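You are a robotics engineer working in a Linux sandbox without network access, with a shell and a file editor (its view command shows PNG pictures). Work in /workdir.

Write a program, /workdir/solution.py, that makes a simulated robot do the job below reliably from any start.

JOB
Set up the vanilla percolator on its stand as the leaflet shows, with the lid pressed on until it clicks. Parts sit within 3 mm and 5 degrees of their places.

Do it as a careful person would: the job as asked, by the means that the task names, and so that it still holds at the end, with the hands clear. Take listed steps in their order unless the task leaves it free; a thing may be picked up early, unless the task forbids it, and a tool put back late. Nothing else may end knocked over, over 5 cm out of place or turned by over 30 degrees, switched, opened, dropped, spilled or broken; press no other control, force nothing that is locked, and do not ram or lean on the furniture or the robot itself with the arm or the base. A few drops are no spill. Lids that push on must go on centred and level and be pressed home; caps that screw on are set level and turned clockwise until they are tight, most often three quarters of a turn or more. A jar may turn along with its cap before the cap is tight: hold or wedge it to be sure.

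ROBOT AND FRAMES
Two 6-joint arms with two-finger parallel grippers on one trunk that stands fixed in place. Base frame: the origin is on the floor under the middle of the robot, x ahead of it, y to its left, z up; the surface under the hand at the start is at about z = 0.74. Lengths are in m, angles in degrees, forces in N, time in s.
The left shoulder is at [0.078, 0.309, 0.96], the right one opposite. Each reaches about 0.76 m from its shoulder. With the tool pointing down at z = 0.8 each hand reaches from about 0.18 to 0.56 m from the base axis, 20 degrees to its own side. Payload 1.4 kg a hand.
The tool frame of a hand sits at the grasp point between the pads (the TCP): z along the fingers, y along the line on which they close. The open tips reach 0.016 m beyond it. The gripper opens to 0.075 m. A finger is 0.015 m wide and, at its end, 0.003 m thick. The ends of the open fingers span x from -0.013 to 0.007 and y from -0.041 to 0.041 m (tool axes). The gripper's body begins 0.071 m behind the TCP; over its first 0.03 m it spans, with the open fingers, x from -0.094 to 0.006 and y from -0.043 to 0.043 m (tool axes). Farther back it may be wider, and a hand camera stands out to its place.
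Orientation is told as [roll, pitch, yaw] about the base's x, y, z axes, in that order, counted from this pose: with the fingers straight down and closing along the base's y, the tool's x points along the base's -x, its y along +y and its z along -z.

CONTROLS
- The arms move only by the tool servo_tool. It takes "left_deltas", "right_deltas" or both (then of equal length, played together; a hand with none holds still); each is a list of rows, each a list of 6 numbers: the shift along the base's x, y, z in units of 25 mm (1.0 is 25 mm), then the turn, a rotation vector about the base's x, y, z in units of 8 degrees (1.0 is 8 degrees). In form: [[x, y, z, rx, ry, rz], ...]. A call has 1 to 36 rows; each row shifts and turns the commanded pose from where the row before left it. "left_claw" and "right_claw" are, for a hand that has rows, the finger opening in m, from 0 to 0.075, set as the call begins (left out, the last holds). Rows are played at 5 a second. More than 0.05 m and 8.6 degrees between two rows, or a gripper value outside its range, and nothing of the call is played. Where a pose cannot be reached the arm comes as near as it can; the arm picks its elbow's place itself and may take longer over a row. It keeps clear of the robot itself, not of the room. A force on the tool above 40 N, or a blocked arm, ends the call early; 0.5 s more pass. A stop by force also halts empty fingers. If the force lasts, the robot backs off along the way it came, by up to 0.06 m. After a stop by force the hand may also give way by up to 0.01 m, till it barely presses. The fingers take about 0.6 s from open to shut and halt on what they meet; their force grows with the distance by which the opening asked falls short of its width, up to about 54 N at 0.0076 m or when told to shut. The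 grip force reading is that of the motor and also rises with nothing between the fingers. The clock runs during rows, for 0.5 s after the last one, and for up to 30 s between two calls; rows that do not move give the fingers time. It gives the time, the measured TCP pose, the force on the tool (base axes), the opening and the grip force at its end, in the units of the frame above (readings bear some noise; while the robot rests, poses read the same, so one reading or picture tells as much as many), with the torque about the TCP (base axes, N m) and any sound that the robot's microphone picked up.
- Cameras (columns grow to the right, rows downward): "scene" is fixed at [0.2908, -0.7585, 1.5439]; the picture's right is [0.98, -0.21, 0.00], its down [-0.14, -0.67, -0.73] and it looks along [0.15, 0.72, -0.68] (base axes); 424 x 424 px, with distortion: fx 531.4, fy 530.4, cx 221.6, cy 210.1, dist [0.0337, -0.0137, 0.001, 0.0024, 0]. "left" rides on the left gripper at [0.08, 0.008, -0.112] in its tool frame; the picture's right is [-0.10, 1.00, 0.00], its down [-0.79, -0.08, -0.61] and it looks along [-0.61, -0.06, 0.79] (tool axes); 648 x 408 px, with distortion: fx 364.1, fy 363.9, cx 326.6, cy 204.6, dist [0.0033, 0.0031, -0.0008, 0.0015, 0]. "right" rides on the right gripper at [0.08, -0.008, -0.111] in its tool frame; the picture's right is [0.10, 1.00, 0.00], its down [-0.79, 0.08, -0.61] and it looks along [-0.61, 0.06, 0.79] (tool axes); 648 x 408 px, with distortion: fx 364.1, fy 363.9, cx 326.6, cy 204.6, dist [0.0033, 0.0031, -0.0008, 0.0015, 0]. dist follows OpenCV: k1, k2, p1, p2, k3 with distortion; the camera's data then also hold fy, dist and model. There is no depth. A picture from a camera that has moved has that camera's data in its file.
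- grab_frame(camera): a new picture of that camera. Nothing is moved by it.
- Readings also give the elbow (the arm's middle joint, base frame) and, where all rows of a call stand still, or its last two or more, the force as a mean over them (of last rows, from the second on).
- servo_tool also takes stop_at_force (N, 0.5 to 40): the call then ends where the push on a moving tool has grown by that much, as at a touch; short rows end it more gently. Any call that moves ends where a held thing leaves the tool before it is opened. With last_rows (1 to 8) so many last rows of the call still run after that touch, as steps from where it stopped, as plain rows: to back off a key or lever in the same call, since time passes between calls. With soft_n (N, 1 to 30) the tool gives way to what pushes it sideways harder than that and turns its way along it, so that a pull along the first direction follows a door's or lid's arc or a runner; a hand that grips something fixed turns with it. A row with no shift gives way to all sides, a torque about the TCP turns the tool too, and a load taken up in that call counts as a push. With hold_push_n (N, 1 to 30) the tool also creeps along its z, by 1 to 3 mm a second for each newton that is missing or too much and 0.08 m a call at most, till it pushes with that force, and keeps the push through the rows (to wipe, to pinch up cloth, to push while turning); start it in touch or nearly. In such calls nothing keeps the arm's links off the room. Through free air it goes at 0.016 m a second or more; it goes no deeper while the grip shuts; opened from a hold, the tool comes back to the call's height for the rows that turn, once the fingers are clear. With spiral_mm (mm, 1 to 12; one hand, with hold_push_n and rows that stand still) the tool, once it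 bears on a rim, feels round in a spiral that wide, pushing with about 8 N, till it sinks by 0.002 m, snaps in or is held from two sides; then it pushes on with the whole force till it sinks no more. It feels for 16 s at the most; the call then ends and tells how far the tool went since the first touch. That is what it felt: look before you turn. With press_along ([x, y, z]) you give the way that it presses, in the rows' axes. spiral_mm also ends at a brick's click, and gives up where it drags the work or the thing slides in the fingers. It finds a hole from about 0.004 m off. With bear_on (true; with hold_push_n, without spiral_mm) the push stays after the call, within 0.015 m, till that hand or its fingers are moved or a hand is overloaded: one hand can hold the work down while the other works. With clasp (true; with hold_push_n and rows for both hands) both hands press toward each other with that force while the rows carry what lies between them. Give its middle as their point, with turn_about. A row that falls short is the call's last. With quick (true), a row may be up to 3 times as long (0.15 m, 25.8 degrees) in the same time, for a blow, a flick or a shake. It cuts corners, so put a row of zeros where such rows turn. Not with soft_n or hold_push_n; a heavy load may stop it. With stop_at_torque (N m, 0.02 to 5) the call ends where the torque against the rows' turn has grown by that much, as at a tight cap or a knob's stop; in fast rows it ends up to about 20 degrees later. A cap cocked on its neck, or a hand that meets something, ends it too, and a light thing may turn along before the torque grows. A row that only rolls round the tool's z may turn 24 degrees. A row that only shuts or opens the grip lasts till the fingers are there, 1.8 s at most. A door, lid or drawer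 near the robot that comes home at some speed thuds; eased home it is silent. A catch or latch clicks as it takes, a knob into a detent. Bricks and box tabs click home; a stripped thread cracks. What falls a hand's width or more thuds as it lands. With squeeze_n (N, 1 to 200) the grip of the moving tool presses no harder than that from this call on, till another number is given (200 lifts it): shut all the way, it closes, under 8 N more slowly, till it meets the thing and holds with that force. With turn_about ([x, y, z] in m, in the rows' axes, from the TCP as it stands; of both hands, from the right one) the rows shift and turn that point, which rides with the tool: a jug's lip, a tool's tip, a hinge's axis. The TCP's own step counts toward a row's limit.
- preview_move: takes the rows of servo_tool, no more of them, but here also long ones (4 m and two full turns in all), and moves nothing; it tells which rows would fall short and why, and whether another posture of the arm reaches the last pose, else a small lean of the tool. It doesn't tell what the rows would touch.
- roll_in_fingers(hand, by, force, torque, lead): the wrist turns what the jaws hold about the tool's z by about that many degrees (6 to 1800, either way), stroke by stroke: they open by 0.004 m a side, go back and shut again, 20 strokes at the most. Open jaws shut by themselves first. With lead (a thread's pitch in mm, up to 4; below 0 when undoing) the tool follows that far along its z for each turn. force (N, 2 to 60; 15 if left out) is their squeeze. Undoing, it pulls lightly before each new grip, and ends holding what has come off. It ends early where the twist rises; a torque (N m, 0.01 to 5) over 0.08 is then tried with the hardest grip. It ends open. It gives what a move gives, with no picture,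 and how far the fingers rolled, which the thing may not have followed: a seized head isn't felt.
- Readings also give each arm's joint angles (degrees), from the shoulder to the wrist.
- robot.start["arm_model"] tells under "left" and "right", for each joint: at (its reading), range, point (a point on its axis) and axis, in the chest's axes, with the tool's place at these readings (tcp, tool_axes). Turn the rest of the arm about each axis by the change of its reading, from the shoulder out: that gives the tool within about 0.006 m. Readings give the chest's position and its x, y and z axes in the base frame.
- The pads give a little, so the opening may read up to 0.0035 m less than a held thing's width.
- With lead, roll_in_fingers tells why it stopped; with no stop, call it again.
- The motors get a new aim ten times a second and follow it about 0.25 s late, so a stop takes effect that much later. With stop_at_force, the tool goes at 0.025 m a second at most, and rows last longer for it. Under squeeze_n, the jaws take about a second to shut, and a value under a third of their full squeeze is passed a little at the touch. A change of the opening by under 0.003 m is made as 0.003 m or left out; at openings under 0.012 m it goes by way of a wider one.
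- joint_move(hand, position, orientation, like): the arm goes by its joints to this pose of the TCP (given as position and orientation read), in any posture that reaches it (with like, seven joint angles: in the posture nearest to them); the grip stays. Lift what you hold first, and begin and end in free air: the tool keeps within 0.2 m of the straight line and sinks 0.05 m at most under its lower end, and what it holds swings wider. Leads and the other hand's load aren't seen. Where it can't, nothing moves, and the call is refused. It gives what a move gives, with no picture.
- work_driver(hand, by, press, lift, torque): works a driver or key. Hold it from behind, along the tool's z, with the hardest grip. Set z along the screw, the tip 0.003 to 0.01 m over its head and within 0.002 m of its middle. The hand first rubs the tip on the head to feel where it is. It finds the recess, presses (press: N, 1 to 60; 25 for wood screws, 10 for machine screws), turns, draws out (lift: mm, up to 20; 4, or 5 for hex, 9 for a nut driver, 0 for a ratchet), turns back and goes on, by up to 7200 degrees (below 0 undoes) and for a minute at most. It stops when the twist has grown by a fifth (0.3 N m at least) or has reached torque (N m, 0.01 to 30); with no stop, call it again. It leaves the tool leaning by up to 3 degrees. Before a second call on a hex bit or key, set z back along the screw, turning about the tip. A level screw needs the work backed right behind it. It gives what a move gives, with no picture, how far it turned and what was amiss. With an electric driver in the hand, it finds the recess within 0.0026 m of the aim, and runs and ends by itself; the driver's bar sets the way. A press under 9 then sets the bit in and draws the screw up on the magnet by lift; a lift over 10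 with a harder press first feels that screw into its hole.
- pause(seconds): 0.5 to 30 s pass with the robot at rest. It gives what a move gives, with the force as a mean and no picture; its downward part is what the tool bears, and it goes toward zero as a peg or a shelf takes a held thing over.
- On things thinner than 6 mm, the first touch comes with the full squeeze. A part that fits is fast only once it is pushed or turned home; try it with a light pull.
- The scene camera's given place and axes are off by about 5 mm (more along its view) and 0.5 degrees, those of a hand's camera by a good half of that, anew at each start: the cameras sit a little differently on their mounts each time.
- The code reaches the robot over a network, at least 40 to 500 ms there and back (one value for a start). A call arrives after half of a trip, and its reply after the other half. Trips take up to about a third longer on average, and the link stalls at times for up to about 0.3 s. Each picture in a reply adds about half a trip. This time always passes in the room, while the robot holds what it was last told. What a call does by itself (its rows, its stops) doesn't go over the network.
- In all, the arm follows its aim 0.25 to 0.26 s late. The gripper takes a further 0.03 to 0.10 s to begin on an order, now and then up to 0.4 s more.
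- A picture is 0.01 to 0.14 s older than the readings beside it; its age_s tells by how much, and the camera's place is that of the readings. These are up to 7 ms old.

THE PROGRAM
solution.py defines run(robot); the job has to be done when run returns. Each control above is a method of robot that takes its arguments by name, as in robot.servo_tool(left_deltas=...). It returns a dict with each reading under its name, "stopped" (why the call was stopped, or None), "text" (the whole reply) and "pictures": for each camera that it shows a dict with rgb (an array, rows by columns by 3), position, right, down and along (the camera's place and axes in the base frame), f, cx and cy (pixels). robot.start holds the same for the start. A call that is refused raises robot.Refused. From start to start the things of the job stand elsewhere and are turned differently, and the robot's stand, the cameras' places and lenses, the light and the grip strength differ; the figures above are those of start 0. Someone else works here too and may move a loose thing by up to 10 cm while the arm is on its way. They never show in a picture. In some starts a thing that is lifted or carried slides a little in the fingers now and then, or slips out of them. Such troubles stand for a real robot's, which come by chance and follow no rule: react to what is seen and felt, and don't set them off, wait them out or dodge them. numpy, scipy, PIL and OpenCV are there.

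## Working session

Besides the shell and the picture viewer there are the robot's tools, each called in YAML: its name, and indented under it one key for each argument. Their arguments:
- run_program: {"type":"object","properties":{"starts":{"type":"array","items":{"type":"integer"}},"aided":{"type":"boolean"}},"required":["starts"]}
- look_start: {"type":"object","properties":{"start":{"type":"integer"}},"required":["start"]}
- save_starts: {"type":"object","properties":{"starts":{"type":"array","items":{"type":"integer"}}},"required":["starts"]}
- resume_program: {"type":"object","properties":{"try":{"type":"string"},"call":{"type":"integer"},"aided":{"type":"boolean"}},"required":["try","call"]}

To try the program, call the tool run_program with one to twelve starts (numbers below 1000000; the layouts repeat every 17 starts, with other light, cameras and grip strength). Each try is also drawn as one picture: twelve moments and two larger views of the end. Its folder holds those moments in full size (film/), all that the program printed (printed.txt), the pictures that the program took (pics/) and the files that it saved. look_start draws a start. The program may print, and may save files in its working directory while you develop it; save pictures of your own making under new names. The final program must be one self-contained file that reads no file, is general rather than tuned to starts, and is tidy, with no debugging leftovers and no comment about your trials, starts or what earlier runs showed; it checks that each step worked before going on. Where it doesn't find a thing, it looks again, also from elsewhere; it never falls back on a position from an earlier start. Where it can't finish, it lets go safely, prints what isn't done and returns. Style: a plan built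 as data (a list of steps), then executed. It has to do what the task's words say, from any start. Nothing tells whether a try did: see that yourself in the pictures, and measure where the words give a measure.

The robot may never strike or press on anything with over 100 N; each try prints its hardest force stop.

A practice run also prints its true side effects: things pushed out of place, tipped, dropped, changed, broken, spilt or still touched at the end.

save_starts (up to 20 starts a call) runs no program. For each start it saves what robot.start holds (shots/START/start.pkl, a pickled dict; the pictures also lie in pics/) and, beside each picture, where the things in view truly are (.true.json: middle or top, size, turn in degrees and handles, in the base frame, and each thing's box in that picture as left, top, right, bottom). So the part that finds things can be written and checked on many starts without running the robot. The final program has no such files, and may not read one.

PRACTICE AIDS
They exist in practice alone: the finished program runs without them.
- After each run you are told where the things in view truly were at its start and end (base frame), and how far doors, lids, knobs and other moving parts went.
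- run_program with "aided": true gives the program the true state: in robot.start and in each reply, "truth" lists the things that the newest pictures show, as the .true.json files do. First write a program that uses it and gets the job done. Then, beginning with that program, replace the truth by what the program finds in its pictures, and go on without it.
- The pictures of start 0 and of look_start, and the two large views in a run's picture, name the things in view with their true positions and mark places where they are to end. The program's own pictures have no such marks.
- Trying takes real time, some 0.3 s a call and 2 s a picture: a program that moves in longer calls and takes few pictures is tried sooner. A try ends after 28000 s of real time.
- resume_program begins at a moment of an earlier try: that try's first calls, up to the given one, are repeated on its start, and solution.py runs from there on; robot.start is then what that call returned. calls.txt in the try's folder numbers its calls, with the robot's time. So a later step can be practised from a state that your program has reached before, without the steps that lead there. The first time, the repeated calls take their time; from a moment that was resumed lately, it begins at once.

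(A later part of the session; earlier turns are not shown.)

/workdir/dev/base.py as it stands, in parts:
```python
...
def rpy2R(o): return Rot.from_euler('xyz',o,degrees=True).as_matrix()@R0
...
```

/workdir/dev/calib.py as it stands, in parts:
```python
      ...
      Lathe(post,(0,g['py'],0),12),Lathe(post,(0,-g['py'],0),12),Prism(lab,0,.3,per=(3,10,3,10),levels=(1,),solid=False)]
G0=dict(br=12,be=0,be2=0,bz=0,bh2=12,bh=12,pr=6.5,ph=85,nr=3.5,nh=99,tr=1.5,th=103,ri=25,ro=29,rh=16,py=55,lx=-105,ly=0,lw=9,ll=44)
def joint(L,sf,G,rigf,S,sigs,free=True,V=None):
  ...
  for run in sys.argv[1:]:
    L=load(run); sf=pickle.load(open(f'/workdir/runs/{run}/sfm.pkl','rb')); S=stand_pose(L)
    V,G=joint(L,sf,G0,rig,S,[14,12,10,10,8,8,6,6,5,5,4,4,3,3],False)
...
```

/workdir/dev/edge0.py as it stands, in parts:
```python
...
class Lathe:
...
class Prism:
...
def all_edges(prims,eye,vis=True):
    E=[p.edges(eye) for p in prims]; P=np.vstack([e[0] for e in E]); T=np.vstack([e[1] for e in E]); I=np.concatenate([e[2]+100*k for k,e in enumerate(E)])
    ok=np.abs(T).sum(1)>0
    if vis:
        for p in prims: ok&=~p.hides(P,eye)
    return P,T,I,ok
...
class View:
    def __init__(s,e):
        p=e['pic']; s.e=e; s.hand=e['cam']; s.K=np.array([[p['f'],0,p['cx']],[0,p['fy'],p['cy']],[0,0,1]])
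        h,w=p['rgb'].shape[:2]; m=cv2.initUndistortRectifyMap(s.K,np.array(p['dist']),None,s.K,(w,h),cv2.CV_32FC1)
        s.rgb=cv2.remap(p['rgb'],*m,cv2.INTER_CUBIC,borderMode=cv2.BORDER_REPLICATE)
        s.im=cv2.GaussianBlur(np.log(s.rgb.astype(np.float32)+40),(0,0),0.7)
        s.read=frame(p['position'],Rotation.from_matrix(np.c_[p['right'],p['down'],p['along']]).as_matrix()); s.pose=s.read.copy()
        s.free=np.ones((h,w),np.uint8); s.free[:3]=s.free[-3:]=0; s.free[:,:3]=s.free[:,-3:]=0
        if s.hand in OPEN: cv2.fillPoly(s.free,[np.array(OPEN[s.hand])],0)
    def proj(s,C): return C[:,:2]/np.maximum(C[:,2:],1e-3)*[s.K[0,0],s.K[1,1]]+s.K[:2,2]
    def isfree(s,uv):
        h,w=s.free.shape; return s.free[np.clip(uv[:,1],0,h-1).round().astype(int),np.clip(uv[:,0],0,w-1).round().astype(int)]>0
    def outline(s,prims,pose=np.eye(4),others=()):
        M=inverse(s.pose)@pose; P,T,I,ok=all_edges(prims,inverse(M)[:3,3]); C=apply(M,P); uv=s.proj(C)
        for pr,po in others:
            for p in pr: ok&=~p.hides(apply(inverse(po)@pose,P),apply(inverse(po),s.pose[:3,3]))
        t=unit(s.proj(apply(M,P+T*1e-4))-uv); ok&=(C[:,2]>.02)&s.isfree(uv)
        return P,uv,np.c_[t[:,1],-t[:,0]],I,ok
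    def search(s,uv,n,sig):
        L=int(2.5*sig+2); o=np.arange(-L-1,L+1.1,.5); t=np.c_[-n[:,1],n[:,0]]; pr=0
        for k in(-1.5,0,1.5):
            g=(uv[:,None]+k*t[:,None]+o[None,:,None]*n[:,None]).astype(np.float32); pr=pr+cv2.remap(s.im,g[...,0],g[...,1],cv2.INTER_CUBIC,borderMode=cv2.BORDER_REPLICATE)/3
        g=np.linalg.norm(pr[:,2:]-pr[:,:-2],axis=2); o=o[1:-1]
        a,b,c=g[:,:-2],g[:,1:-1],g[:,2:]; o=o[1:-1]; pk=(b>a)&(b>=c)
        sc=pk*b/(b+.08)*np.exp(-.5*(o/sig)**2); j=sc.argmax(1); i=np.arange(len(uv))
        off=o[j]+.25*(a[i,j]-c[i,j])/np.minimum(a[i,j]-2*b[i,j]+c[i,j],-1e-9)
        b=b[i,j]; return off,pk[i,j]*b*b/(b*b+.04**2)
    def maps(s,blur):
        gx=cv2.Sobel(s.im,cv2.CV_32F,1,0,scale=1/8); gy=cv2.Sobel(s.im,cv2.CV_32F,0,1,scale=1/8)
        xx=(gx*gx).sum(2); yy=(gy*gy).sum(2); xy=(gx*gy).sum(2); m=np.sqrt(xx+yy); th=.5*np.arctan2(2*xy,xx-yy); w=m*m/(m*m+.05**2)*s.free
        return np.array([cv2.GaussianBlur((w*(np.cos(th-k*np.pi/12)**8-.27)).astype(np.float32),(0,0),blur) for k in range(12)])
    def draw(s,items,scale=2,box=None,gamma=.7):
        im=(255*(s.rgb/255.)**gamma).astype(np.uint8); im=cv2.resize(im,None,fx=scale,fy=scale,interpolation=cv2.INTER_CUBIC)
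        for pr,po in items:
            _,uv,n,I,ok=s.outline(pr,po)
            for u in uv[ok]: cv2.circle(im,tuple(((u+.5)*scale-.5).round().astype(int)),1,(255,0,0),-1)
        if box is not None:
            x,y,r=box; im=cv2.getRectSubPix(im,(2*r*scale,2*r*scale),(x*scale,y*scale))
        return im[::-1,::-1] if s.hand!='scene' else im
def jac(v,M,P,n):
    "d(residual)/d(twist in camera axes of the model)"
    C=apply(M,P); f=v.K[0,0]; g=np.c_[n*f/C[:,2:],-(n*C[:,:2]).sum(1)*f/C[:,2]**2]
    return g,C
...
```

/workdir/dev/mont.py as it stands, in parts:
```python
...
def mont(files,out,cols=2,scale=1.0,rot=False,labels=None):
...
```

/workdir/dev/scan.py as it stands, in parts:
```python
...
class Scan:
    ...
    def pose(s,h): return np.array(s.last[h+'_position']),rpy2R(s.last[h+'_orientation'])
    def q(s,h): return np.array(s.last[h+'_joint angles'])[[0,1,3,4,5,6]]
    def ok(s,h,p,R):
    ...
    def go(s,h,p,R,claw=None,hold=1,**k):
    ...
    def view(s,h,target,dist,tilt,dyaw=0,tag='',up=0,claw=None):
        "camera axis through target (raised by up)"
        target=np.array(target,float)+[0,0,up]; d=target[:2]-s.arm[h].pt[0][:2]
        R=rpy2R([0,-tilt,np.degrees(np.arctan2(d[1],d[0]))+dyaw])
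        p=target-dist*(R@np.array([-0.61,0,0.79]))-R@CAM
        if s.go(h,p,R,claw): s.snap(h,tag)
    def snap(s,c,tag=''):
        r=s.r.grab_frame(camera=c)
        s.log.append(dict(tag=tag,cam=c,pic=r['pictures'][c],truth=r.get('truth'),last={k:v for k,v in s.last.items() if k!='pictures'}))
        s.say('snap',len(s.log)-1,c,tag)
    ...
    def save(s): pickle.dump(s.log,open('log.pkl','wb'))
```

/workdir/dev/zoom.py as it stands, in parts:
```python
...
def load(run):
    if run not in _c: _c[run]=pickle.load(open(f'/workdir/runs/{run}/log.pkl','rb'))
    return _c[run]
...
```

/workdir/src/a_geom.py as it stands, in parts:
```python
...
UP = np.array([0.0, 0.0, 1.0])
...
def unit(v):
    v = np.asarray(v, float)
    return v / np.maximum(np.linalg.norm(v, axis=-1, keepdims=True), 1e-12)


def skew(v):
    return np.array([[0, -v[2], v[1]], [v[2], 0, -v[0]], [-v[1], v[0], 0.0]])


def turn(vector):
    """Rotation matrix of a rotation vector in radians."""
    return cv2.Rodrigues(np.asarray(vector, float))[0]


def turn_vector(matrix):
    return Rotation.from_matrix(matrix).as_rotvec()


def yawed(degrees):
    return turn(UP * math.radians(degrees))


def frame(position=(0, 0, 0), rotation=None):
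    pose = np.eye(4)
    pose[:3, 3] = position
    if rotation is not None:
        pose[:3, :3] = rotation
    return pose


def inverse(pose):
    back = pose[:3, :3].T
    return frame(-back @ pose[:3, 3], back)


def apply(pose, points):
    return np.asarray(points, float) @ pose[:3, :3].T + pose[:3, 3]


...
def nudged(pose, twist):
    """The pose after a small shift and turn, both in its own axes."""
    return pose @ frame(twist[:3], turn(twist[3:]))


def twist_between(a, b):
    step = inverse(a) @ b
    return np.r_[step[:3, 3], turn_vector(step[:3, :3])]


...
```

View /workdir/pics/m_005_start15.png

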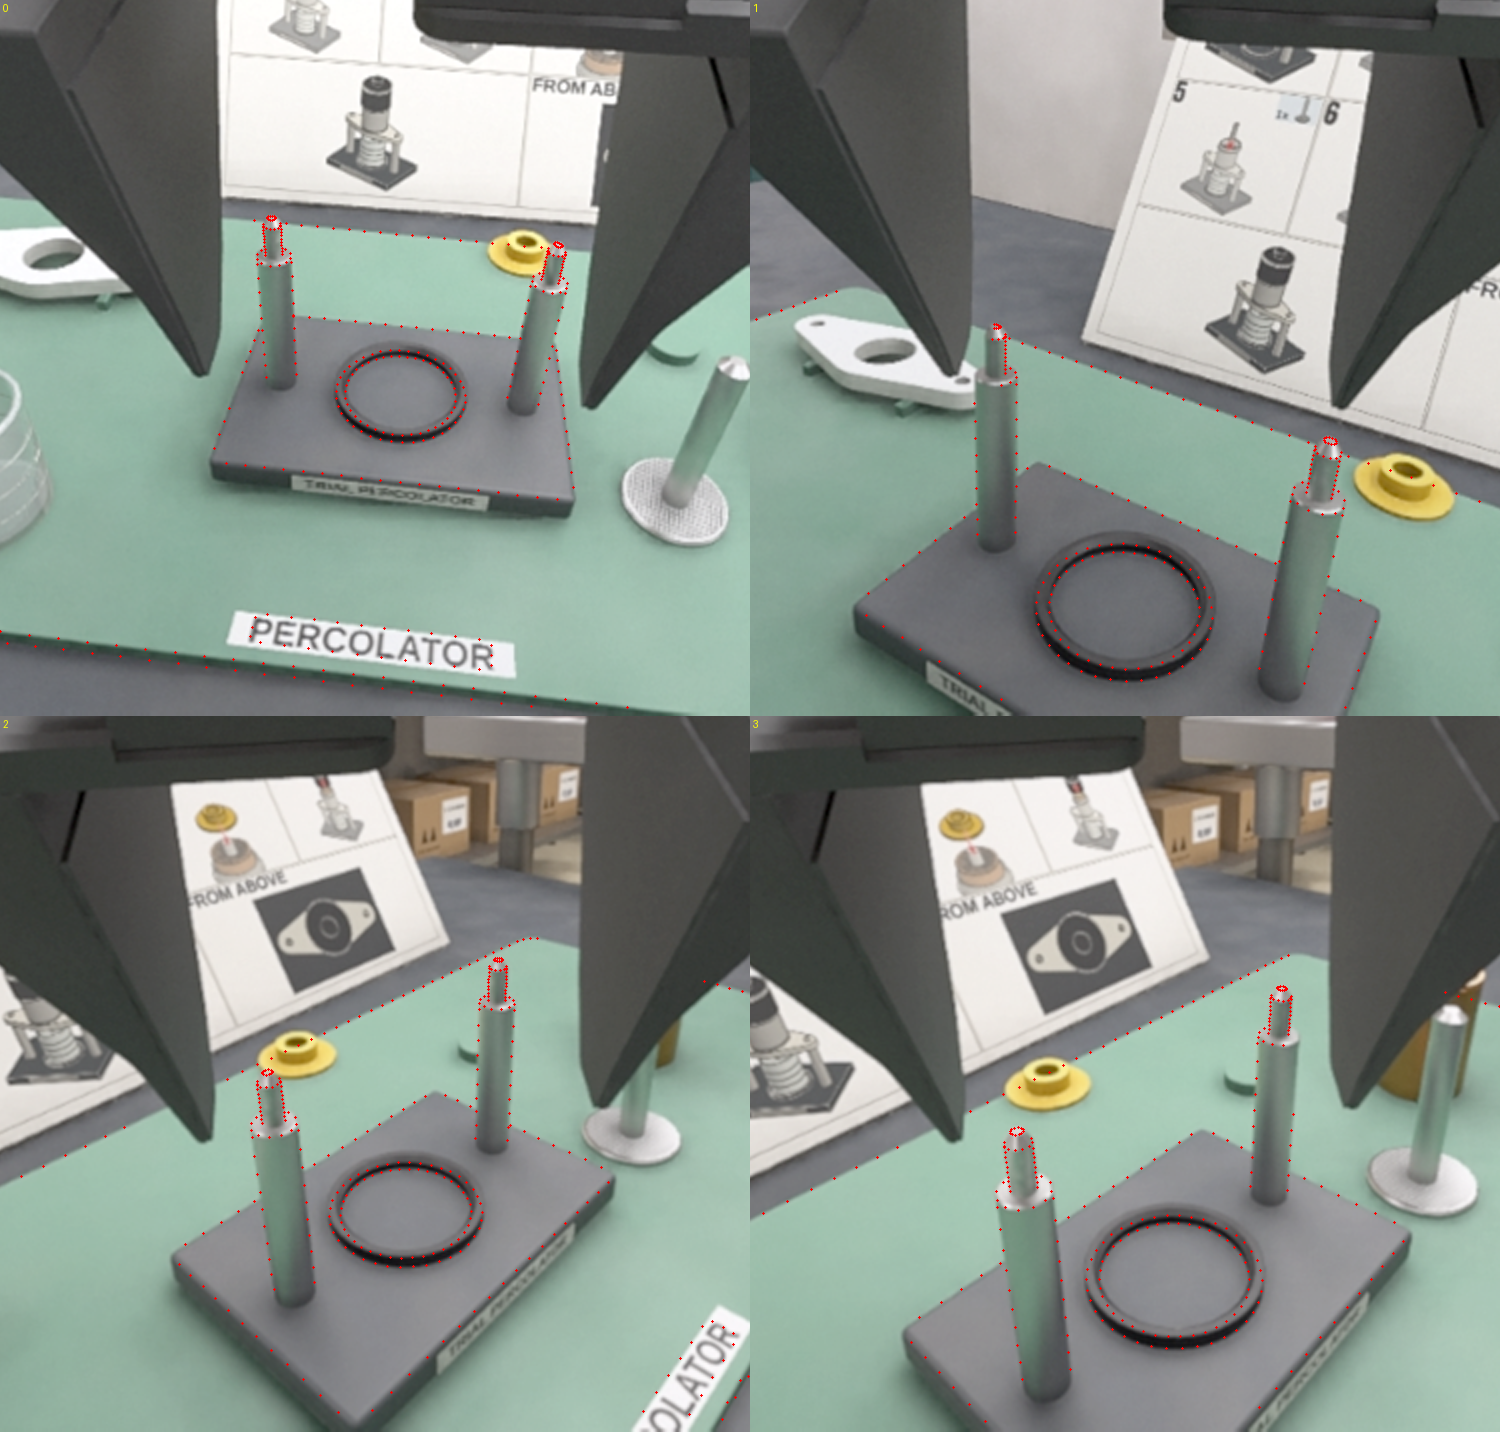

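```bash
cd /workdir/dev; python3 - <<'E'
s=open('edge0.py').read()
s=s.replace("np.log(s.rgb.astype(np.float32)+40)","s.rgb.astype(np.float32)")
s=s.replace("g=np.linalg.norm(pr[:,2:]-pr[:,:-2],axis=2); o=o[1:-1]","g=np.linalg.norm(pr[:,2:]-pr[:,:-2],axis=2)/(pr.mean((1,2))[:,None]+40); o=o[1:-1]")
s=s.replace("gx=cv2.Sobel(s.im,cv2.CV_32F,1,0,scale=1/8); gy=cv2.Sobel(s.im,cv2.CV_32F,0,1,scale=1/8)","li=np.log(s.im+40); gx=cv2.Sobel(li,cv2.CV_32F,1,0,scale=1/8); gy=cv2.Sobel(li,cv2.CV_32F,0,1,scale=1/8)")
open('edge0.py','w').write(s)
s=open('calib.py').read()
s=s.replace("G0=dict(br=12,be=0,be2=0,bz=0,bh2=12,bh=12,pr=6.5,ph=85,nr=3.5,nh=99,tr=1.5,th=103,ri=25,ro=29,rh=16,py=55,lx=-105,ly=0,lw=9,ll=44)","G0=dict(br=12,be=0.7,be2=0.7,bz=1,bh2=15,bh=15,pr=7,ph=85,nr=3.5,nh=100,tr=1.5,th=103,ri=25,ro=29.5,rh=19,py=55,lx=-108,ly=0,lw=9,ll=50)")
open('calib.py','w').write(s)
E
export OMP_NUM_THREADS=1 OPENBLAS_NUM_THREADS=1; (python3 calib.py 005_start15 005_start4 & python3 calib.py 005_start2; wait)
cat > shapes.py <<'E'
from edge0 import *; from zoom import *
import calib
def plate(g):
    a,b,c,d,e,f=g['ey'],g['ew'],g['my'],g['mw'],g['ty'],g['tw']
    o=[(d,-c),(d,c),(b,a),(f,e),(-f,e),(-b,a),(-d,c),(-d,-c),(-b,-a),(-f,-e),(f,-e),(b,-a)]
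    return [Prism(o,0,g['h'],holes=[(0,0,g['R']),(0,g['py'],g['r']),(0,-g['py'],g['r'])],per=[4,12,2,3,2,12]*2)]
SH={
'beaker':(lambda g:[Lathe([(0,0,''),(g['rb'],g['hb'],'cs'),(g['rt'],53,''),(g['ro'],g['h'],'c'),(g['ri'],g['h'],'c')],solid=False)],dict(rb=22.5,hb=1,rt=23,ro=24,ri=21.5,h=55.3),56),
'body':(lambda g:[Lathe([(0,0,''),(g['r0'],0,'s'),(g['r1'],g['h1'],''),(g['r1'],g['h2'],''),(g['r'],g['h2'],'cs'),(g['r'],g['f0'],''),(g['fr'],g['f0'],'c'),(g['fr'],g['f1'],'c'),(g['r2'],g['f1'],'cs'),(g['r2'],g['h'],'c'),(g['ri'],g['h'],'c'),(g['ri'],30,''),(0,30,'')])],dict(r0=3,r1=16,h1=22,h2=27,r=26,f0=76,fr=29,f1=79,r2=26,h=90,ri=23),90),
'sieve':(lambda g:[Lathe([(0,0,''),(g['R'],0,'c'),(g['R'],g['t'],'c'),(g['r'],g['t'],'s'),(g['r'],g['h1'],'c'),(g['r2'],g['h'],'c'),(0,g['h'],'')])],dict(R=22.5,t=2,r=5,h1=78,r2=2.5,h=82),82),
'basket':(lambda g:[Lathe([(g['r'],0,'c'),(g['R'],0,'cs'),(g['R'],g['h'],'c'),(g['Ri'],g['h'],'c'),(g['ro'],g['h2'],'c'),(g['r'],g['h2'],'c')])],dict(R=21.8,h=64,Ri=19.5,ro=7.5,r=6,h2=63.5),64),
'spreader':(lambda g:[Lathe([(g['r'],0,''),(g['R'],0,'c'),(g['R'],g['t'],'c'),(g['rh'],g['t2'],'cs'),(g['rh'],g['h'],'c'),(g['r'],g['h'],'c')])],dict(R=22,t=2,t2=3,rh=11,h=12,r=6),12),
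'lid':(lambda g:[Lathe([(0,0,''),(g['R'],0,'cs'),(g['R2'],g['h'],'c'),(g['k0'],g['h'],'s'),(g['k1'],g['H'],'c'),(0,g['H'],'')])],dict(R=29.5,R2=29.3,h=43,k0=8,k1=10.5,H=57),57),
'bridge':(plate,dict(ey=62,ew=9,my=10,mw=28,ty=67,tw=4,h=10,R=16,py=55,r=4.2),10)}
def data(run):
    L=load(run); P=pickle.load(open(f'/workdir/runs/{run}/poses.pkl','rb')); V={}
    for i,p in P.items(): V[i]=View(L[i]); V[i].pose=p
    return L,V
def truth(L,n):
    for e in L:
        for t in e['truth'] or []:
            if n in t['name']: return t
def fit_part(sets,f,G,sigs,free=True):
    keys=list(G); nk=len(keys); ns=len(sets)
    for sig in sigs:
        H=np.zeros((6*ns+nk,)*2); g=np.zeros(6*ns+nk); pr=f(G); dpr=[f({**G,k:G[k]+.1}) for k in keys] if free else []; R=[]
        for a,st in enumerate(sets):
            for v in st['V']:
                Pp,uv,n,I,ok=v.outline(pr,st['pose'])
                if ok.sum()<20: continue
                M=inverse(v.pose)@st['pose']; eye=inverse(M)[:3,3]; off,w=v.search(uv[ok],n[ok],sig); gg,C=jac(v,M,Pp[ok],n[ok]); gg=gg@M[:3,:3]
                J=np.zeros((ok.sum(),6+nk)); J[:,:6]=np.c_[gg,np.cross(Pp[ok],gg)]
                for k,d in enumerate(dpr): J[:,6+k]=((all_edges(d,eye,False)[0]-Pp)[ok]*gg).sum(1)/.1
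                R.append(np.c_[I[ok],off,w]); w=w/(1+(off/sig)**2)**2/max(sig*.5,.5)**2; sel=np.r_[6*a:6*a+6,6*ns:6*ns+nk]; H[np.ix_(sel,sel)]+=J.T@(J*w[:,None]); g[sel]+=J.T@(w*off)
            fl=st.get('flat',0)
            H[6*a:6*a+6,6*a:6*a+6]+=np.diag([1e4,1e4,1e4+1e14*fl,1e2+1e12*fl,1e2+1e12*fl,1e2])
        H[6*ns:,6*ns:]+=np.eye(nk)*2; x=np.linalg.solve(H,g)
        for a,st in enumerate(sets): st['pose']=nudged(st['pose'],x[6*a:6*a+6])
        G={k:G[k]+x[6*ns+j] for j,k in enumerate(keys)}
    return G,np.vstack(R)
if __name__=='__main__':
    np.set_printoptions(precision=4,suppress=True,linewidth=200)
    D=[data(r) for r in['005_start15','005_start4','005_start2']]; out=[]
    for n in sys.argv[1:]:
        f,G,h=SH[n]; sets=[]
        for L,V in D:
            t=truth(L,n); pose=frame(np.array(t['centre'])-[0,0,h/2000]); flat=t['tilt']==0
            if flat: pose[2,3]=t['foot_top_z'][0]
            elif t['tilt']>80:
                ax=yawed(t['yaw']-90)@np.array([np.sin(np.radians(t['tilt'])),0,np.cos(np.radians(t['tilt']))]); continue
            else: continue
            c=np.array(t['centre']); vs=[v for v in V.values() if np.linalg.norm(v.pose[:3,3]-c)<.33 and (apply(inverse(v.pose),c)[2]>.05) and v.isfree(v.proj(apply(inverse(v.pose),c[None])))[0]]
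            sets.append(dict(V=vs,pose=pose,flat=flat and n!='bridge',t=t))
        fit_part(sets,f,G,[3,2,2],False); G,R=fit_part(sets,f,G,[2,2,2,1.5,1.5,1.5,1,1,1,1])
        print(n,{k:round(float(v),2) for k,v in G.items()}); print('   ',[(int(i),round(R[R[:,0]==i,2].mean(),2).item(),round((abs(R[R[:,0]==i,1])<.7).mean(),2).item()) for i in np.unique(R[:,0])])
        for st in sets: print('   ',st['pose'][:3,3],st['t']['centre'],len(st['V']))
        st=sets[0]; c=apply(st['pose'],[0,0,h/2000]); vs=sorted(st['V'],key=lambda v:np.linalg.norm(v.pose[:3,3]-c)); lo=min(st['V'],key=lambda v:unit(v.pose[:3,3]-c)[2])
        for v in(vs[0],lo):
            C=apply(inverse(v.pose),c[None]); u=v.proj(C)[0]; r=int(364/C[0,2]*(.072 if n=='bridge' else .03+h/4000))
            out.append(cv2.resize(v.draw([(f(G),st['pose'])],4,(u[0],u[1],r)),(360,360),interpolation=cv2.INTER_AREA))
    mont(out,'/workdir/pics/m.png',4)
E
python3 shapes.py beaker body sieve basket spreader lid bridge
```

```text
inl 0.64 med 0.48
inl 0.81 med 0.23
{'br': 11.11, 'be': 0.84, 'be2': 0.12, 'bz': 3.66, 'bh2': 15.35, 'bh': 16.73, 'pr': 6.93, 'ph': 85.48, 'nr': 3.4, 'nh': 100.2, 'tr': 1.42, 'th': 103.22, 'ri': 24.69, 'ro': 30.04, 'rh': 20.97, 'py': 55.13, 'lx': -109.09, 'ly': -0.0, 'lw': 6.25, 'll': 50.22}
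inl 0.68 med 0.44
inl 0.84 med 0.22
{'br': 11.06, 'be': 0.86, 'be2': 0.16, 'bz': 3.65, 'bh2': 15.39, 'bh': 16.7, 'pr': 6.92, 'ph': 85.58, 'nr': 3.4, 'nh': 100.3, 'tr': 1.5, 'th': 103.28, 'ri': 24.77, 'ro': 29.88, 'rh': 20.75, 'py': 55.11, 'lx': -109.11, 'ly': 0.04, 'lw': 6.24, 'll': 50.25}
inl 0.68 med 0.43
inl 0.84 med 0.22
{'br': 11.17, 'be': 0.81, 'be2': 0.09, 'bz': 3.65, 'bh2': 15.3, 'bh': 16.6, 'pr': 6.94, 'ph': 85.45, 'nr': 3.42, 'nh': 100.23, 'tr': 1.46, 'th': 103.18, 'ri': 24.75, 'ro': 29.99, 'rh': 20.88, 'py': 55.14, 'lx': -109.1, 'ly': 0.03, 'lw': 6.23, 'll': 50.23}
beaker {'rb': 23.52, 'hb': 1.68, 'rt': 24.14, 'ro': 24.35, 'ri': 22.16, 'h': 55.56}
    [(2, 0.82, 0.6), (3, 0.78, 0.6), (6, 0.95, 0.81), (8, 0.95, 0.82)]
    [0.4379 0.0682 0.748 ] [0.438, 0.068, 0.776] 11
    [0.3966 0.0772 0.748 ] [0.397, 0.077, 0.776] 8
    [0.3988 0.1292 0.748 ] [0.399, 0.129, 0.776] 10
body {'r0': 3.35, 'r1': 15.38, 'h1': 22.35, 'h2': 30.67, 'r': 25.95, 'f0': 79.16, 'fr': 28.96, 'f1': 79.37, 'r2': 25.86, 'h': 89.15, 'ri': 23.26}
    [(3, 0.68, 0.69), (8, 0.82, 0.64), (9, 0.91, 0.79), (12, 0.95, 0.78), (14, 0.95, 0.77), (16, 0.84, 0.69), (17, 0.94, 0.7), (18, 0.94, 0.6), (20, 0.96, 0.71)]
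    [0.4061 0.1932 0.748 ] [0.406, 0.193, 0.793] 9
    [0.3814 0.2433 0.74  ] [0.382, 0.243, 0.785] 11
sieve {'R': 21.7, 't': 3.93, 'r': 5.94, 'h1': 79.09, 'r2': 2.66, 'h': 82.2}
    [(2, 0.94, 0.42), (4, 0.96, 0.78), (7, 0.94, 0.93), (8, 0.88, 0.83), (10, 0.86, 0.89)]
    [ 0.4769 -0.2102  0.748 ] [0.477, -0.21, 0.789] 18
    [ 0.4148 -0.1841  0.748 ] [0.415, -0.184, 0.789] 15
    [ 0.4008 -0.0922  0.748 ] [0.401, -0.092, 0.789] 16
basket {'R': 22.0, 'h': 63.85, 'Ri': 19.54, 'ro': 7.37, 'r': 7.3, 'h2': 62.96}
    [(2, 0.89, 0.58), (3, 0.97, 0.83), (4, 0.93, 0.8), (6, 0.93, 0.86), (8, 0.88, 0.74), (10, 0.88, 0.74)]
    [ 0.5153 -0.2883  0.748 ] [0.515, -0.288, 0.78] 10
spreader {'R': 22.15, 't': 2.97, 't2': 3.45, 'rh': 11.97, 'h': 12.06, 'r': 6.45}
    [(2, 0.91, 0.73), (4, 0.93, 0.93), (6, 0.97, 0.97), (7, 0.84, 0.67), (8, 0.95, 0.88), (10, 1.0, 1.0)]
    [ 0.6563 -0.1552  0.748 ] [0.656, -0.155, 0.754] 3
    [ 0.6463 -0.0701  0.748 ] [0.646, -0.07, 0.754] 3
    [0.6613 0.1211 0.748 ] [0.661, 0.121, 0.754] 1
lid {'R': 29.31, 'R2': 29.5, 'h': 43.44, 'k0': 8.37, 'k1': 9.92, 'H': 57.28}
    [(2, 0.94, 0.87), (3, 0.93, 0.98), (4, 0.93, 0.75), (7, 0.93, 0.57), (8, 0.7, 0.75)]
    [ 0.6022 -0.3434  0.748 ] [0.602, -0.343, 0.776] 4
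    [ 0.4719 -0.2624  0.748 ] [0.472, -0.262, 0.776] 9
bridge {'ey': 61.73, 'ew': 10.52, 'my': 4.71, 'mw': 27.84, 'ty': 66.8, 'tw': 4.12, 'h': 9.44, 'R': 15.85, 'py': 55.03, 'r': 3.81}
    [(0, 0.98, 0.98), (1, 0.99, 1.0), (2, 0.99, 0.99), (3, 0.99, 1.0), (4, 1.0, 1.0), (5, 1.0, 1.0), (7, 0.99, 0.99)]
    [0.5901 0.1103 0.7556] [0.59, 0.11, 0.76] 5
    [0.5903 0.1103 0.7554] [0.59, 0.11, 0.76] 4
    [0.5899 0.2104 0.7557] [0.59, 0.21, 0.76] 4
```

View /workdir/pics/m.png

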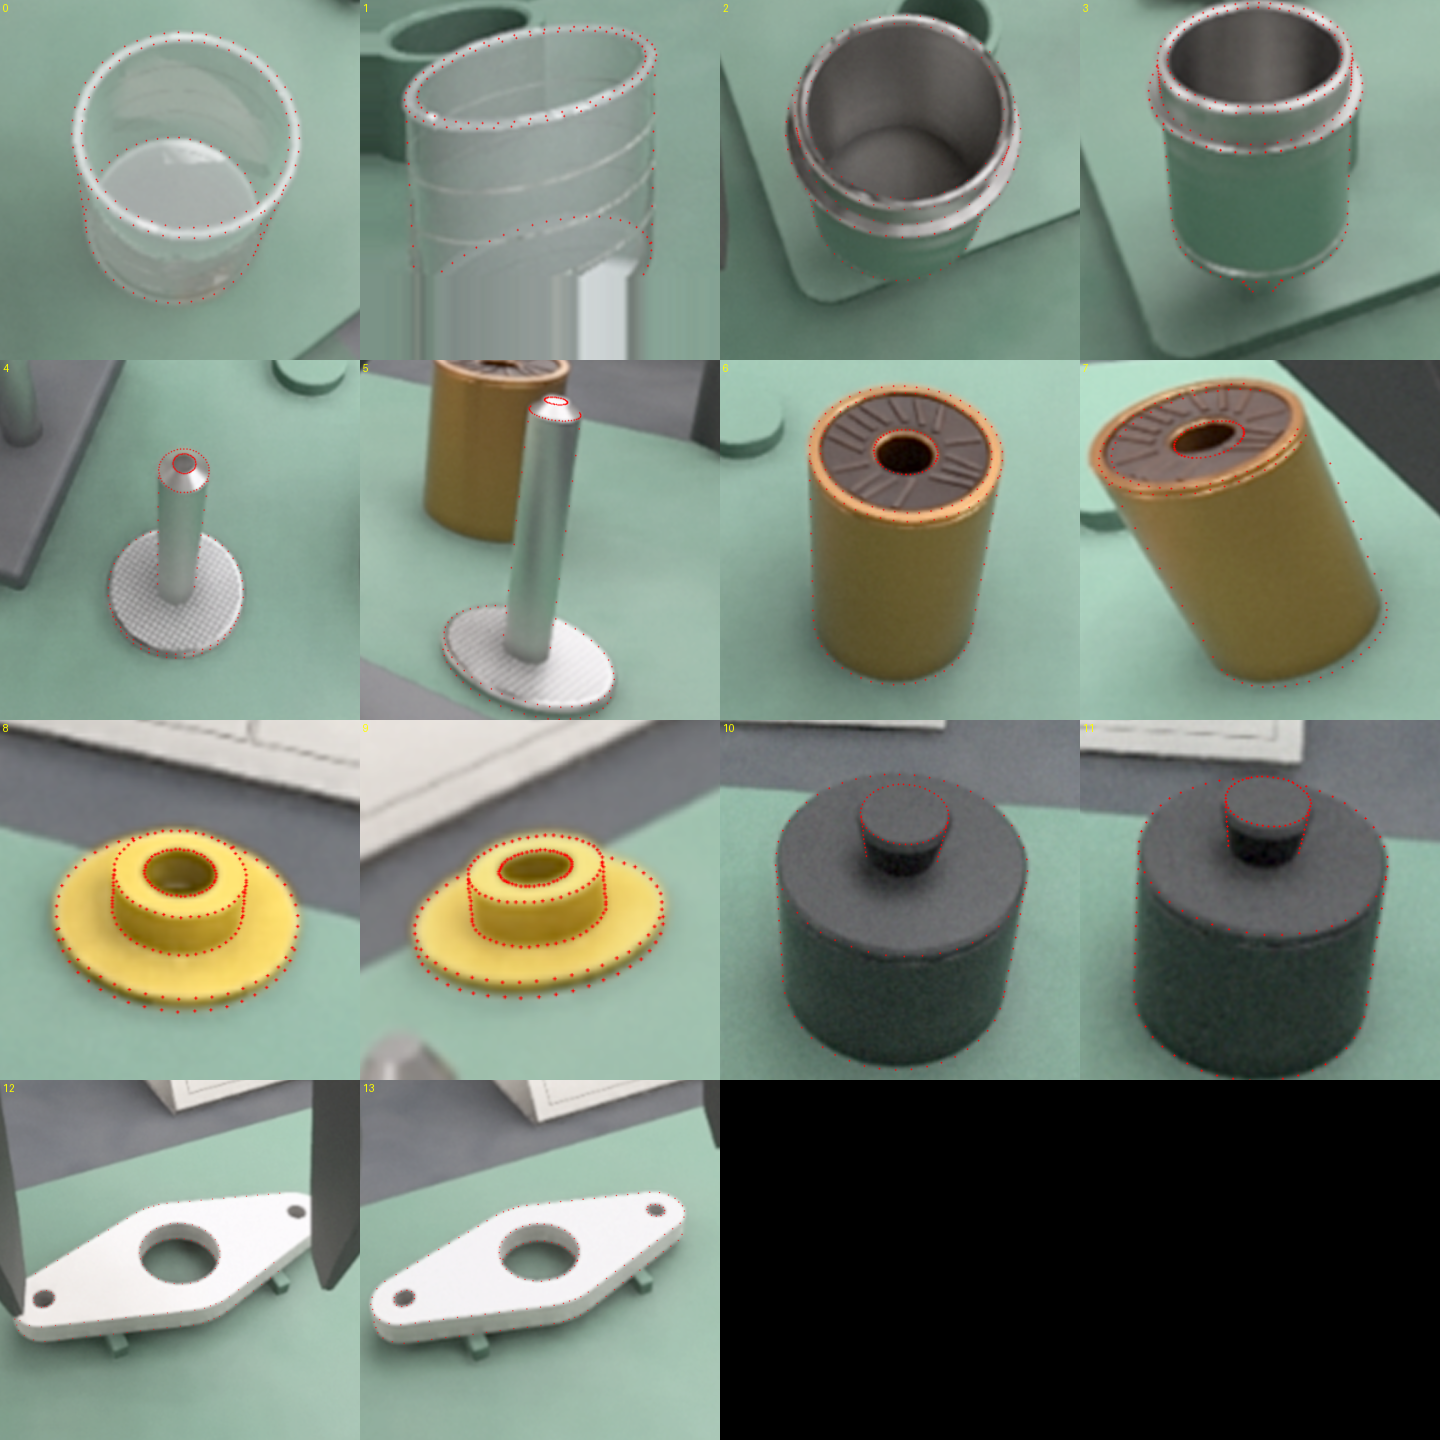

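```bash
cd /workdir
cd dev; cat > errm.py <<'E'
from edge0 import *; from zoom import *; from kin import *
from base import rpy2R
np.set_printoptions(precision=2,suppress=True,linewidth=200)
def rows(run,h):
    L=load(run); P=pickle.load(open(f'/workdir/runs/{run}/poses.pkl','rb')); sf=pickle.load(open(f'/workdir/runs/{run}/sfm.pkl','rb'))[0]
    a=Arm(L[0]['last'],h); out=[]
    for i,p in P.items():
        e=L[i]
        if e['cam']!=h or sf[i][1]<25: continue
        q=np.array(e['last'][h+'_joint angles'])[[0,1,3,4,5,6]]; c=e['pic']; rd=frame(c['position'],Rotation.from_matrix(np.c_[c['right'],c['down'],c['along']]).as_matrix())
        tcp,R,Pt,A=a.fk(q,True); out.append(dict(i=i,q=q,rd=rd,tr=p,P=Pt,A=A,tcp=tcp,e=np.r_[p[:3,3]-rd[:3,3],turn_vector(p[:3,:3]@rd[:3,:3].T)]))
    return out
def cols(r,kinds):
    c=r['rd'][:3,3]; Jq=np.vstack([np.cross(r['A'],c-r['P']).T,r['A'].T]); Rc=r['rd'][:3,:3]; C=[];S=[]; q=np.radians(r['q']); d=np.radians(1)
    def add(J,s): J=J.reshape(6,-1); C.append(J); S.extend([s]*J.shape[1] if np.isscalar(s) else s)
    add(Jq,2*d); add(np.kron(np.eye(2),Rc),[.003]*3+[.4*d]*3)
    P=r['P']; com=[(P[1]+P[2])/2,(P[2]+P[3])/2,(P[3]+P[4])/2,P[5]*.6+r['tcp']*.4]; m=[1.2,1,.4,1]; first=[1,2,3,5]
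    tau=np.array([sum(mm*9.8*r['A'][j]@np.cross(cc-P[j],-UP) for cc,mm,f in zip(com,m,first) if f>=j) for j in range(6)])
    if 'g' in kinds: add((Jq*tau)[:,1:5],[.3*d,.3*d,1*d,1*d])
    if 'b' in kinds: add(np.block([[np.eye(3),-skew(c-P[0])],[np.zeros((3,3)),np.eye(3)]]),[.003]*3+[.5*d]*3)
    if 'l' in kinds: add(Jq*(q-np.radians([20,30,80,45,90,0])),3*d)
    if '2' in kinds: add(Jq*(q-np.radians([20,30,80,45,90,0]))**2,2*d)
    if 's' in kinds: add((Jq*np.sign(r.get('dq',0))),.3*d)
    if 'k' in kinds: add((Jq*np.tanh(tau/.05))[:,3:],.5*d)
    if 'L' in kinds:
        for j in(1,2): add(np.r_[P[j+1]-P[j],0,0,0],.01)
    return np.hstack(C),np.array(S)
if __name__=='__main__':
  for kinds in ['','b','g','gb','l','l2','gl','glb','gs','gls','gl2bsL']:
    o=[]
    for run in['005_start15','005_start4','005_start2']:
      for h in('left','right'):
        R=rows(run,h)
        for a,b in zip(R,R[1:]): b['dq']=b['q']-a['q']
        J=np.array([cols(r,kinds)[0] for r in R]); S=cols(R[0],kinds)[1]; E=np.array([r['e'] for r in R]); W=1/np.repeat([.0007,.002],3)
        res=[]
        for k in range(len(R)):
            m=np.arange(len(R))!=k; A=(J[m]*W[:,None]).reshape(-1,len(S)); x=np.linalg.solve(A.T@A+np.diag(1/S**2),A.T@(E[m]*W).ravel()); res.append(E[k]-J[k]@x)
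        res=np.array(res); o.append('%.2f/%.2f'%(np.median(np.linalg.norm(res[:,:3],axis=1))*1e3,np.degrees(np.median(np.linalg.norm(res[:,3:],axis=1)))))
        if kinds in sys.argv[1:]: print(run,h,(x/S))
    print(kinds.ljust(8),o)
E
python3 errm.py gl
```

```text
         ['2.65/0.44', '0.74/0.29', '1.45/0.29', '3.23/0.24', '2.10/0.28', '2.94/0.50']
b        ['1.49/0.26', '0.71/0.15', '0.77/0.19', '0.87/0.17', '0.87/0.20', '2.29/0.34']
g        ['2.19/0.36', '0.73/0.28', '1.29/0.19', '2.44/0.28', '1.90/0.19', '3.22/0.53']
gb       ['1.42/0.24', '0.65/0.12', '0.76/0.12', '0.87/0.15', '0.77/0.13', '1.97/0.37']
l        ['3.13/0.50', '0.74/0.30', '1.10/0.21', '2.05/0.31', '1.91/0.25', '3.11/0.44']
l2       ['3.15/0.47', '0.71/0.29', '1.20/0.23', '2.05/0.32', '1.95/0.26', '3.21/0.42']
005_start15 left [-0.7   0.25 -2.59  1.18 -0.72 -0.61  0.82  1.79  2.19  1.52  0.   -0.55  0.36  2.62  0.4   0.18 -0.07 -0.17  0.15  0.47  0.2  -0.03]
005_start15 right [ 0.15 -0.48 -0.01  0.28  0.67 -0.06  0.4  -0.02  0.24 -0.19  0.2  -0.04  0.32  0.1  -0.05 -0.2  -0.   -0.17  0.01 -0.12 -0.12  0.05]
005_start4 left [-0.19 -0.13  0.68 -0.35 -0.4   0.44 -2.07 -0.96 -1.96 -1.04 -0.05  0.62 -0.02 -0.45  0.38 -0.53  0.06  0.09 -0.06 -0.07 -0.32  0.04]
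005_start4 right [ 0.12  0.36  0.82 -0.58  0.1  -1.14  1.37 -1.18 -1.19 -1.37 -0.63 -1.03 -0.73 -0.34 -0.3  -0.89  0.32  0.62 -0.16 -0.4  -0.43  0.16]
005_start2 left [ 0.21 -0.82 -0.99  0.66  1.04 -1.55 -1.36  0.38  0.56  0.59 -0.65  0.41  0.75  0.88  0.1   0.89 -0.14 -0.37  0.14  0.08  0.18  0.03]
005_start2 right [-0.08  3.78 -0.98  0.02 -0.08 -0.7   0.4  -1.4  -1.46 -3.3  -0.33 -0.33 -2.66  0.92  0.35 -1.88  0.17  1.73 -0.15 -0.14 -0.93  0.1 ]
gl       ['1.89/0.39', '0.65/0.29', '1.15/0.19', '1.99/0.31', '1.63/0.21', '3.10/0.46']
glb      ['1.38/0.25', '0.68/0.13', '0.64/0.12', '0.93/0.13', '0.76/0.13', '2.53/0.38']
gs       ['2.32/0.36', '0.57/0.27', '1.30/0.23', '2.38/0.29', '1.75/0.21', '3.11/0.53']
gls      ['2.05/0.39', '0.52/0.27', '1.25/0.23', '2.08/0.33', '1.49/0.23', '3.02/0.51']
gl2bsL   ['1.67/0.39', '0.56/0.11', '0.62/0.12', '0.73/0.13', '0.53/0.13', '2.62/0.47']
```

```bash
cd /workdir/dev; export OMP_NUM_THREADS=1 OPENBLAS_NUM_THREADS=1; cat > errm2.py <<'E'
from errm import *
from scipy.optimize import least_squares
d=np.radians(1)
def prep(r):
    P=r['P']; com=[(P[1]+P[2])/2,(P[2]+P[3])/2,(P[3]+P[4])/2,P[5]*.6+r['tcp']*.4]; m=[1.2,1,.4,1]; first=[1,2,3,5]
    r['M']=np.array([sum(mm*9.8*np.cross(cc-P[j],-UP) for cc,mm,f in zip(com,m,first) if f>=j) for j in range(6)]); r['tau']=(r['M']*r['A']).sum(1)
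SP={'q':[2*d]*6,'c':[.003]*3+[.4*d]*3,'b':[.003]*3+[1*d]*3,'g':[.3*d,.3*d,1*d,1*d],'G':[.3*d],'l':[3*d]*6,'s':[.3*d]*6,'t':[.4*d]*15,'p':[.002]*9,'k':[.5*d]*3}
def pred(r,x):
    z=lambda k:x.get(k,np.zeros(len(SP[k])))
    dq=z('q')+z('l')*np.radians(r['q']-[20,30,80,45,90,0])+z('s')*np.sign(r.get('dq',0)); dq[1:5]+=z('g')*r['tau'][1:5]; dq[3:]+=z('k')*np.tanh(r['tau'][3:]/.05)
    def about(p,v,t=0): R=turn(v); return frame(p-R@p+t,R)
    T=about(r['P'][0],z('b')[3:]+z('G')*r['M'][0],z('b')[:3])
    for j in range(6):
        v=r['A'][j]*dq[j]; t=0
        if j>0:
            u=unit(r['P'][j]-r['P'][j-1]) if j<4 else r['A'][j-1]; w=np.cross(r['A'][j],u); v=v+z('t')[3*j-3]*u+z('t')[3*j-2]*w
            if 1<j<5: t=np.c_[u,w,r['A'][j]]@z('p')[3*j-6:3*j-3]
        T=T@about(r['P'][j],v,t)
    return nudged(T@r['rd'],z('c'))
def fit(R,kinds):
    S=np.concatenate([SP[k] for k in kinds]); cut=np.cumsum([len(SP[k]) for k in kinds])[:-1]; W=1/np.repeat([.0005,.0015],3)
    un=lambda y:dict(zip(kinds,np.split(y*S,cut)))
    E=lambda y:np.array([twist_between(pred(r,un(y)),r['tr']) for r in R])
    y=np.zeros(len(S)); w=np.ones(len(R))
    for it in range(6):
        e=E(y)
        if it<3: J=np.stack([(E(y+1e-3*v)-e)/1e-3 for v in np.eye(len(S))],-1)
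        if it>1: w=1/(1+((e*W)**2).mean(1)/2)
        A=(J*W[:,None]*np.sqrt(w)[:,None,None]).reshape(-1,len(S)); H=A.T@A+np.eye(len(S)); y=y-np.linalg.solve(H,A.T@(e*W*np.sqrt(w)[:,None]).ravel()+y)
    e=E(y); loo=[]
    for k in range(len(R)):
        a=J[k]*W[:,None]*np.sqrt(w[k]); loo.append(np.linalg.solve(np.eye(6)-a@np.linalg.solve(H,a.T),e[k]*W)/W)
    return un(y),np.array(loo)
if __name__=='__main__':
  D=[]
  for run in['005_start15','005_start4','005_start2']:
    for h in('left','right'):
        R=rows(run,h)
        for a,b in zip(R,R[1:]): b['dq']=b['q']-a['q']
        for r in R: prep(r)
        D.append(R)
  for kinds in ['qcb','qcbg','qcbG','qcbgG','qcbl','qcbs','qcbk','qcbtp','qcbgGs','qcbgGlstpk']:
    o=[]
    for R in D:
        x,res=fit(R,kinds); o.append('%.2f/%.2f'%(np.median(np.linalg.norm(res[:,:3],axis=1))*1e3,np.degrees(np.median(np.linalg.norm(res[:,3:],axis=1)))))
        if kinds in sys.argv[1:]: print({k:(np.r_[v[:3]*1e3,v[3:]/d] if k in'cb' else v/d).round(2).tolist() for k,v in x.items()})
    print(kinds.ljust(12),o)
E
python3 errm2.py qcbgGs
```

```text
qcb          ['1.04/0.18', '0.65/0.16', '0.76/0.18', '0.69/0.18', '0.87/0.20', '0.81/0.16']
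qcbg         ['1.00/0.11', '0.58/0.11', '0.73/0.12', '0.59/0.12', '0.79/0.12', '0.83/0.11']
qcbG         ['1.07/0.16', '0.64/0.15', '0.73/0.13', '0.63/0.14', '0.80/0.18', '0.83/0.15']
qcbgG        ['0.99/0.11', '0.58/0.11', '0.73/0.12', '0.59/0.12', '0.79/0.12', '0.84/0.11']
qcbl         ['1.15/0.12', '0.59/0.12', '0.65/0.11', '0.71/0.10', '0.75/0.13', '0.84/0.11']
qcbs         ['0.98/0.17', '0.54/0.15', '0.59/0.14', '0.52/0.18', '0.63/0.18', '0.60/0.16']
qcbk         ['0.99/0.18', '0.69/0.14', '0.80/0.16', '0.72/0.16', '0.86/0.19', '0.91/0.16']
qcbtp        ['1.08/0.16', '0.63/0.14', '0.86/0.17', '0.62/0.18', '0.84/0.18', '0.82/0.16']
{'q': [-0.84, 0.85, -1.11, 3.34, -1.94, -0.61], 'c': [2.4, 2.44, 2.94, 0.26, 0.02, -0.06], 'b': [10.34, -0.89, -4.11, 0.28, -0.8, 0.21], 'g': [0.07, 0.1, 0.21, 0.31], 'G': [-0.04], 's': [-0.05, -0.0, 0.03, 0.01, -0.04, -0.02]}
{'q': [0.3, 0.55, 0.22, -0.01, 1.11, 0.06], 'c': [0.31, -0.64, -0.32, 0.3, 0.07, 0.03], 'b': [1.41, -0.29, -0.04, 0.04, -1.24, 0.13], 'g': [-0.02, 0.03, 0.28, 0.66], 'G': [0.05], 's': [-0.09, -0.02, -0.02, -0.04, -0.0, -0.0]}
{'q': [-0.33, 0.42, 0.36, -1.1, -1.32, 1.0], 'c': [-4.25, -1.43, -5.3, 0.08, -0.08, 0.1], 'b': [-3.74, 1.45, -0.01, 0.12, -0.95, 0.09], 'g': [-0.0, -0.02, 0.26, 0.38], 'G': [0.03], 's': [-0.07, -0.0, 0.02, 0.01, -0.02, -0.01]}
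{'q': [-0.12, -0.0, -0.46, -2.15, -0.02, -2.42], 'c': [0.01, -0.07, -2.86, 0.26, -0.05, -0.16], 'b': [-10.71, 1.87, -0.93, -0.17, -0.66, 0.09], 'g': [0.03, 0.07, 0.11, 0.19], 'G': [0.02], 's': [-0.08, -0.0, 0.01, 0.01, -0.0, -0.02]}
{'q': [0.38, -0.09, 0.47, 1.14, 1.93, -3.06], 'c': [-1.02, 0.15, -2.61, 0.11, -0.18, 0.06], 'b': [5.49, -5.06, -2.62, -0.06, -0.71, -0.09], 'g': [0.02, -0.05, 0.35, 0.58], 'G': [0.02], 's': [-0.1, -0.01, 0.0, -0.02, -0.03, -0.02]}
{'q': [-0.04, 0.38, 0.6, -1.77, -0.77, -1.26], 'c': [-1.82, -0.05, -1.2, -0.03, 0.01, 0.04], 'b': [-4.74, -0.93, 1.26, -0.26, -1.11, -0.14], 'g': [0.02, 0.01, 0.2, 0.65], 'G': [0.01], 's': [-0.08, 0.0, 0.0, -0.01, -0.01, -0.0]}
qcbgGs       ['0.97/0.14', '0.39/0.08', '0.54/0.09', '0.53/0.10', '0.44/0.09', '0.61/0.09']
qcbgGlstpk   ['0.91/0.13', '0.45/0.10', '0.66/0.10', '0.57/0.09', '0.56/0.11', '0.75/0.10']
```

```bash
cd /workdir
cat > solution.py <<'E'
import sys; sys.path.insert(0,'/workdir/dev')
from scan import *
def run(robot):
    x=Scan(robot)
    home={h:(np.array([0.27,s*0.36,0.97]),rpy2R([0,0,0])) for h,s in(('left',1),('right',-1))}
    x.go('right',*home['right']); x.snap('right','home'); x.go('left',*home['left']); x.snap('left','home')
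    S=np.array(x.truth('bridge')['centre'])+[-0.08,-0.2,0.0]
    for h in('right','left'):
        sg=1 if h=='left' else -1
        x.go(h,[0.33,sg*0.25,0.96],rpy2R([0,-10,-sg*10])); x.snap(h,'survey')
        for tilt,dist,dy,up in [(15,.3,-25,.06),(15,.3,25,.06),(15,.24,0,.08),(30,.24,0,.11),(30,.3,20,.12),(30,.3,-20,.12),(45,.22,0,.15),(10,.3,0,.07)]:
            x.view(h,S,dist,tilt,dy,'stand',up)
        for w in(.075,.06,.045,.03,.015,0):
            x.go(h,[0.62,sg*.14,0.93],rpy2R([0,-52,-sg*14]),claw=w,hold=4); x.snap(h,'open')
        for w in(0,.015,.03,.045,.06,.075):
            x.go(h,[0.50,sg*.17,0.87],rpy2R([0,-8,-sg*14]),claw=w,hold=4); x.snap(h,'open')
        x.go(h,*home[h])
    x.go('right',[0.38,-0.12,0.90],rpy2R([0,-45,75]))
    for o in([0,0,0],[0,-45,-15],[0,-45,-60],[0,-10,-100],[0,0,50],[0,-45,30]):
        if x.go('left',[0.42,0.14,0.90],rpy2R(o)): x.snap('right','other'); x.snap('scene','other')
    x.go('right',*home['right']); x.go('left',*home['left'])
    x.save()
E
```

```text
(no output)
```

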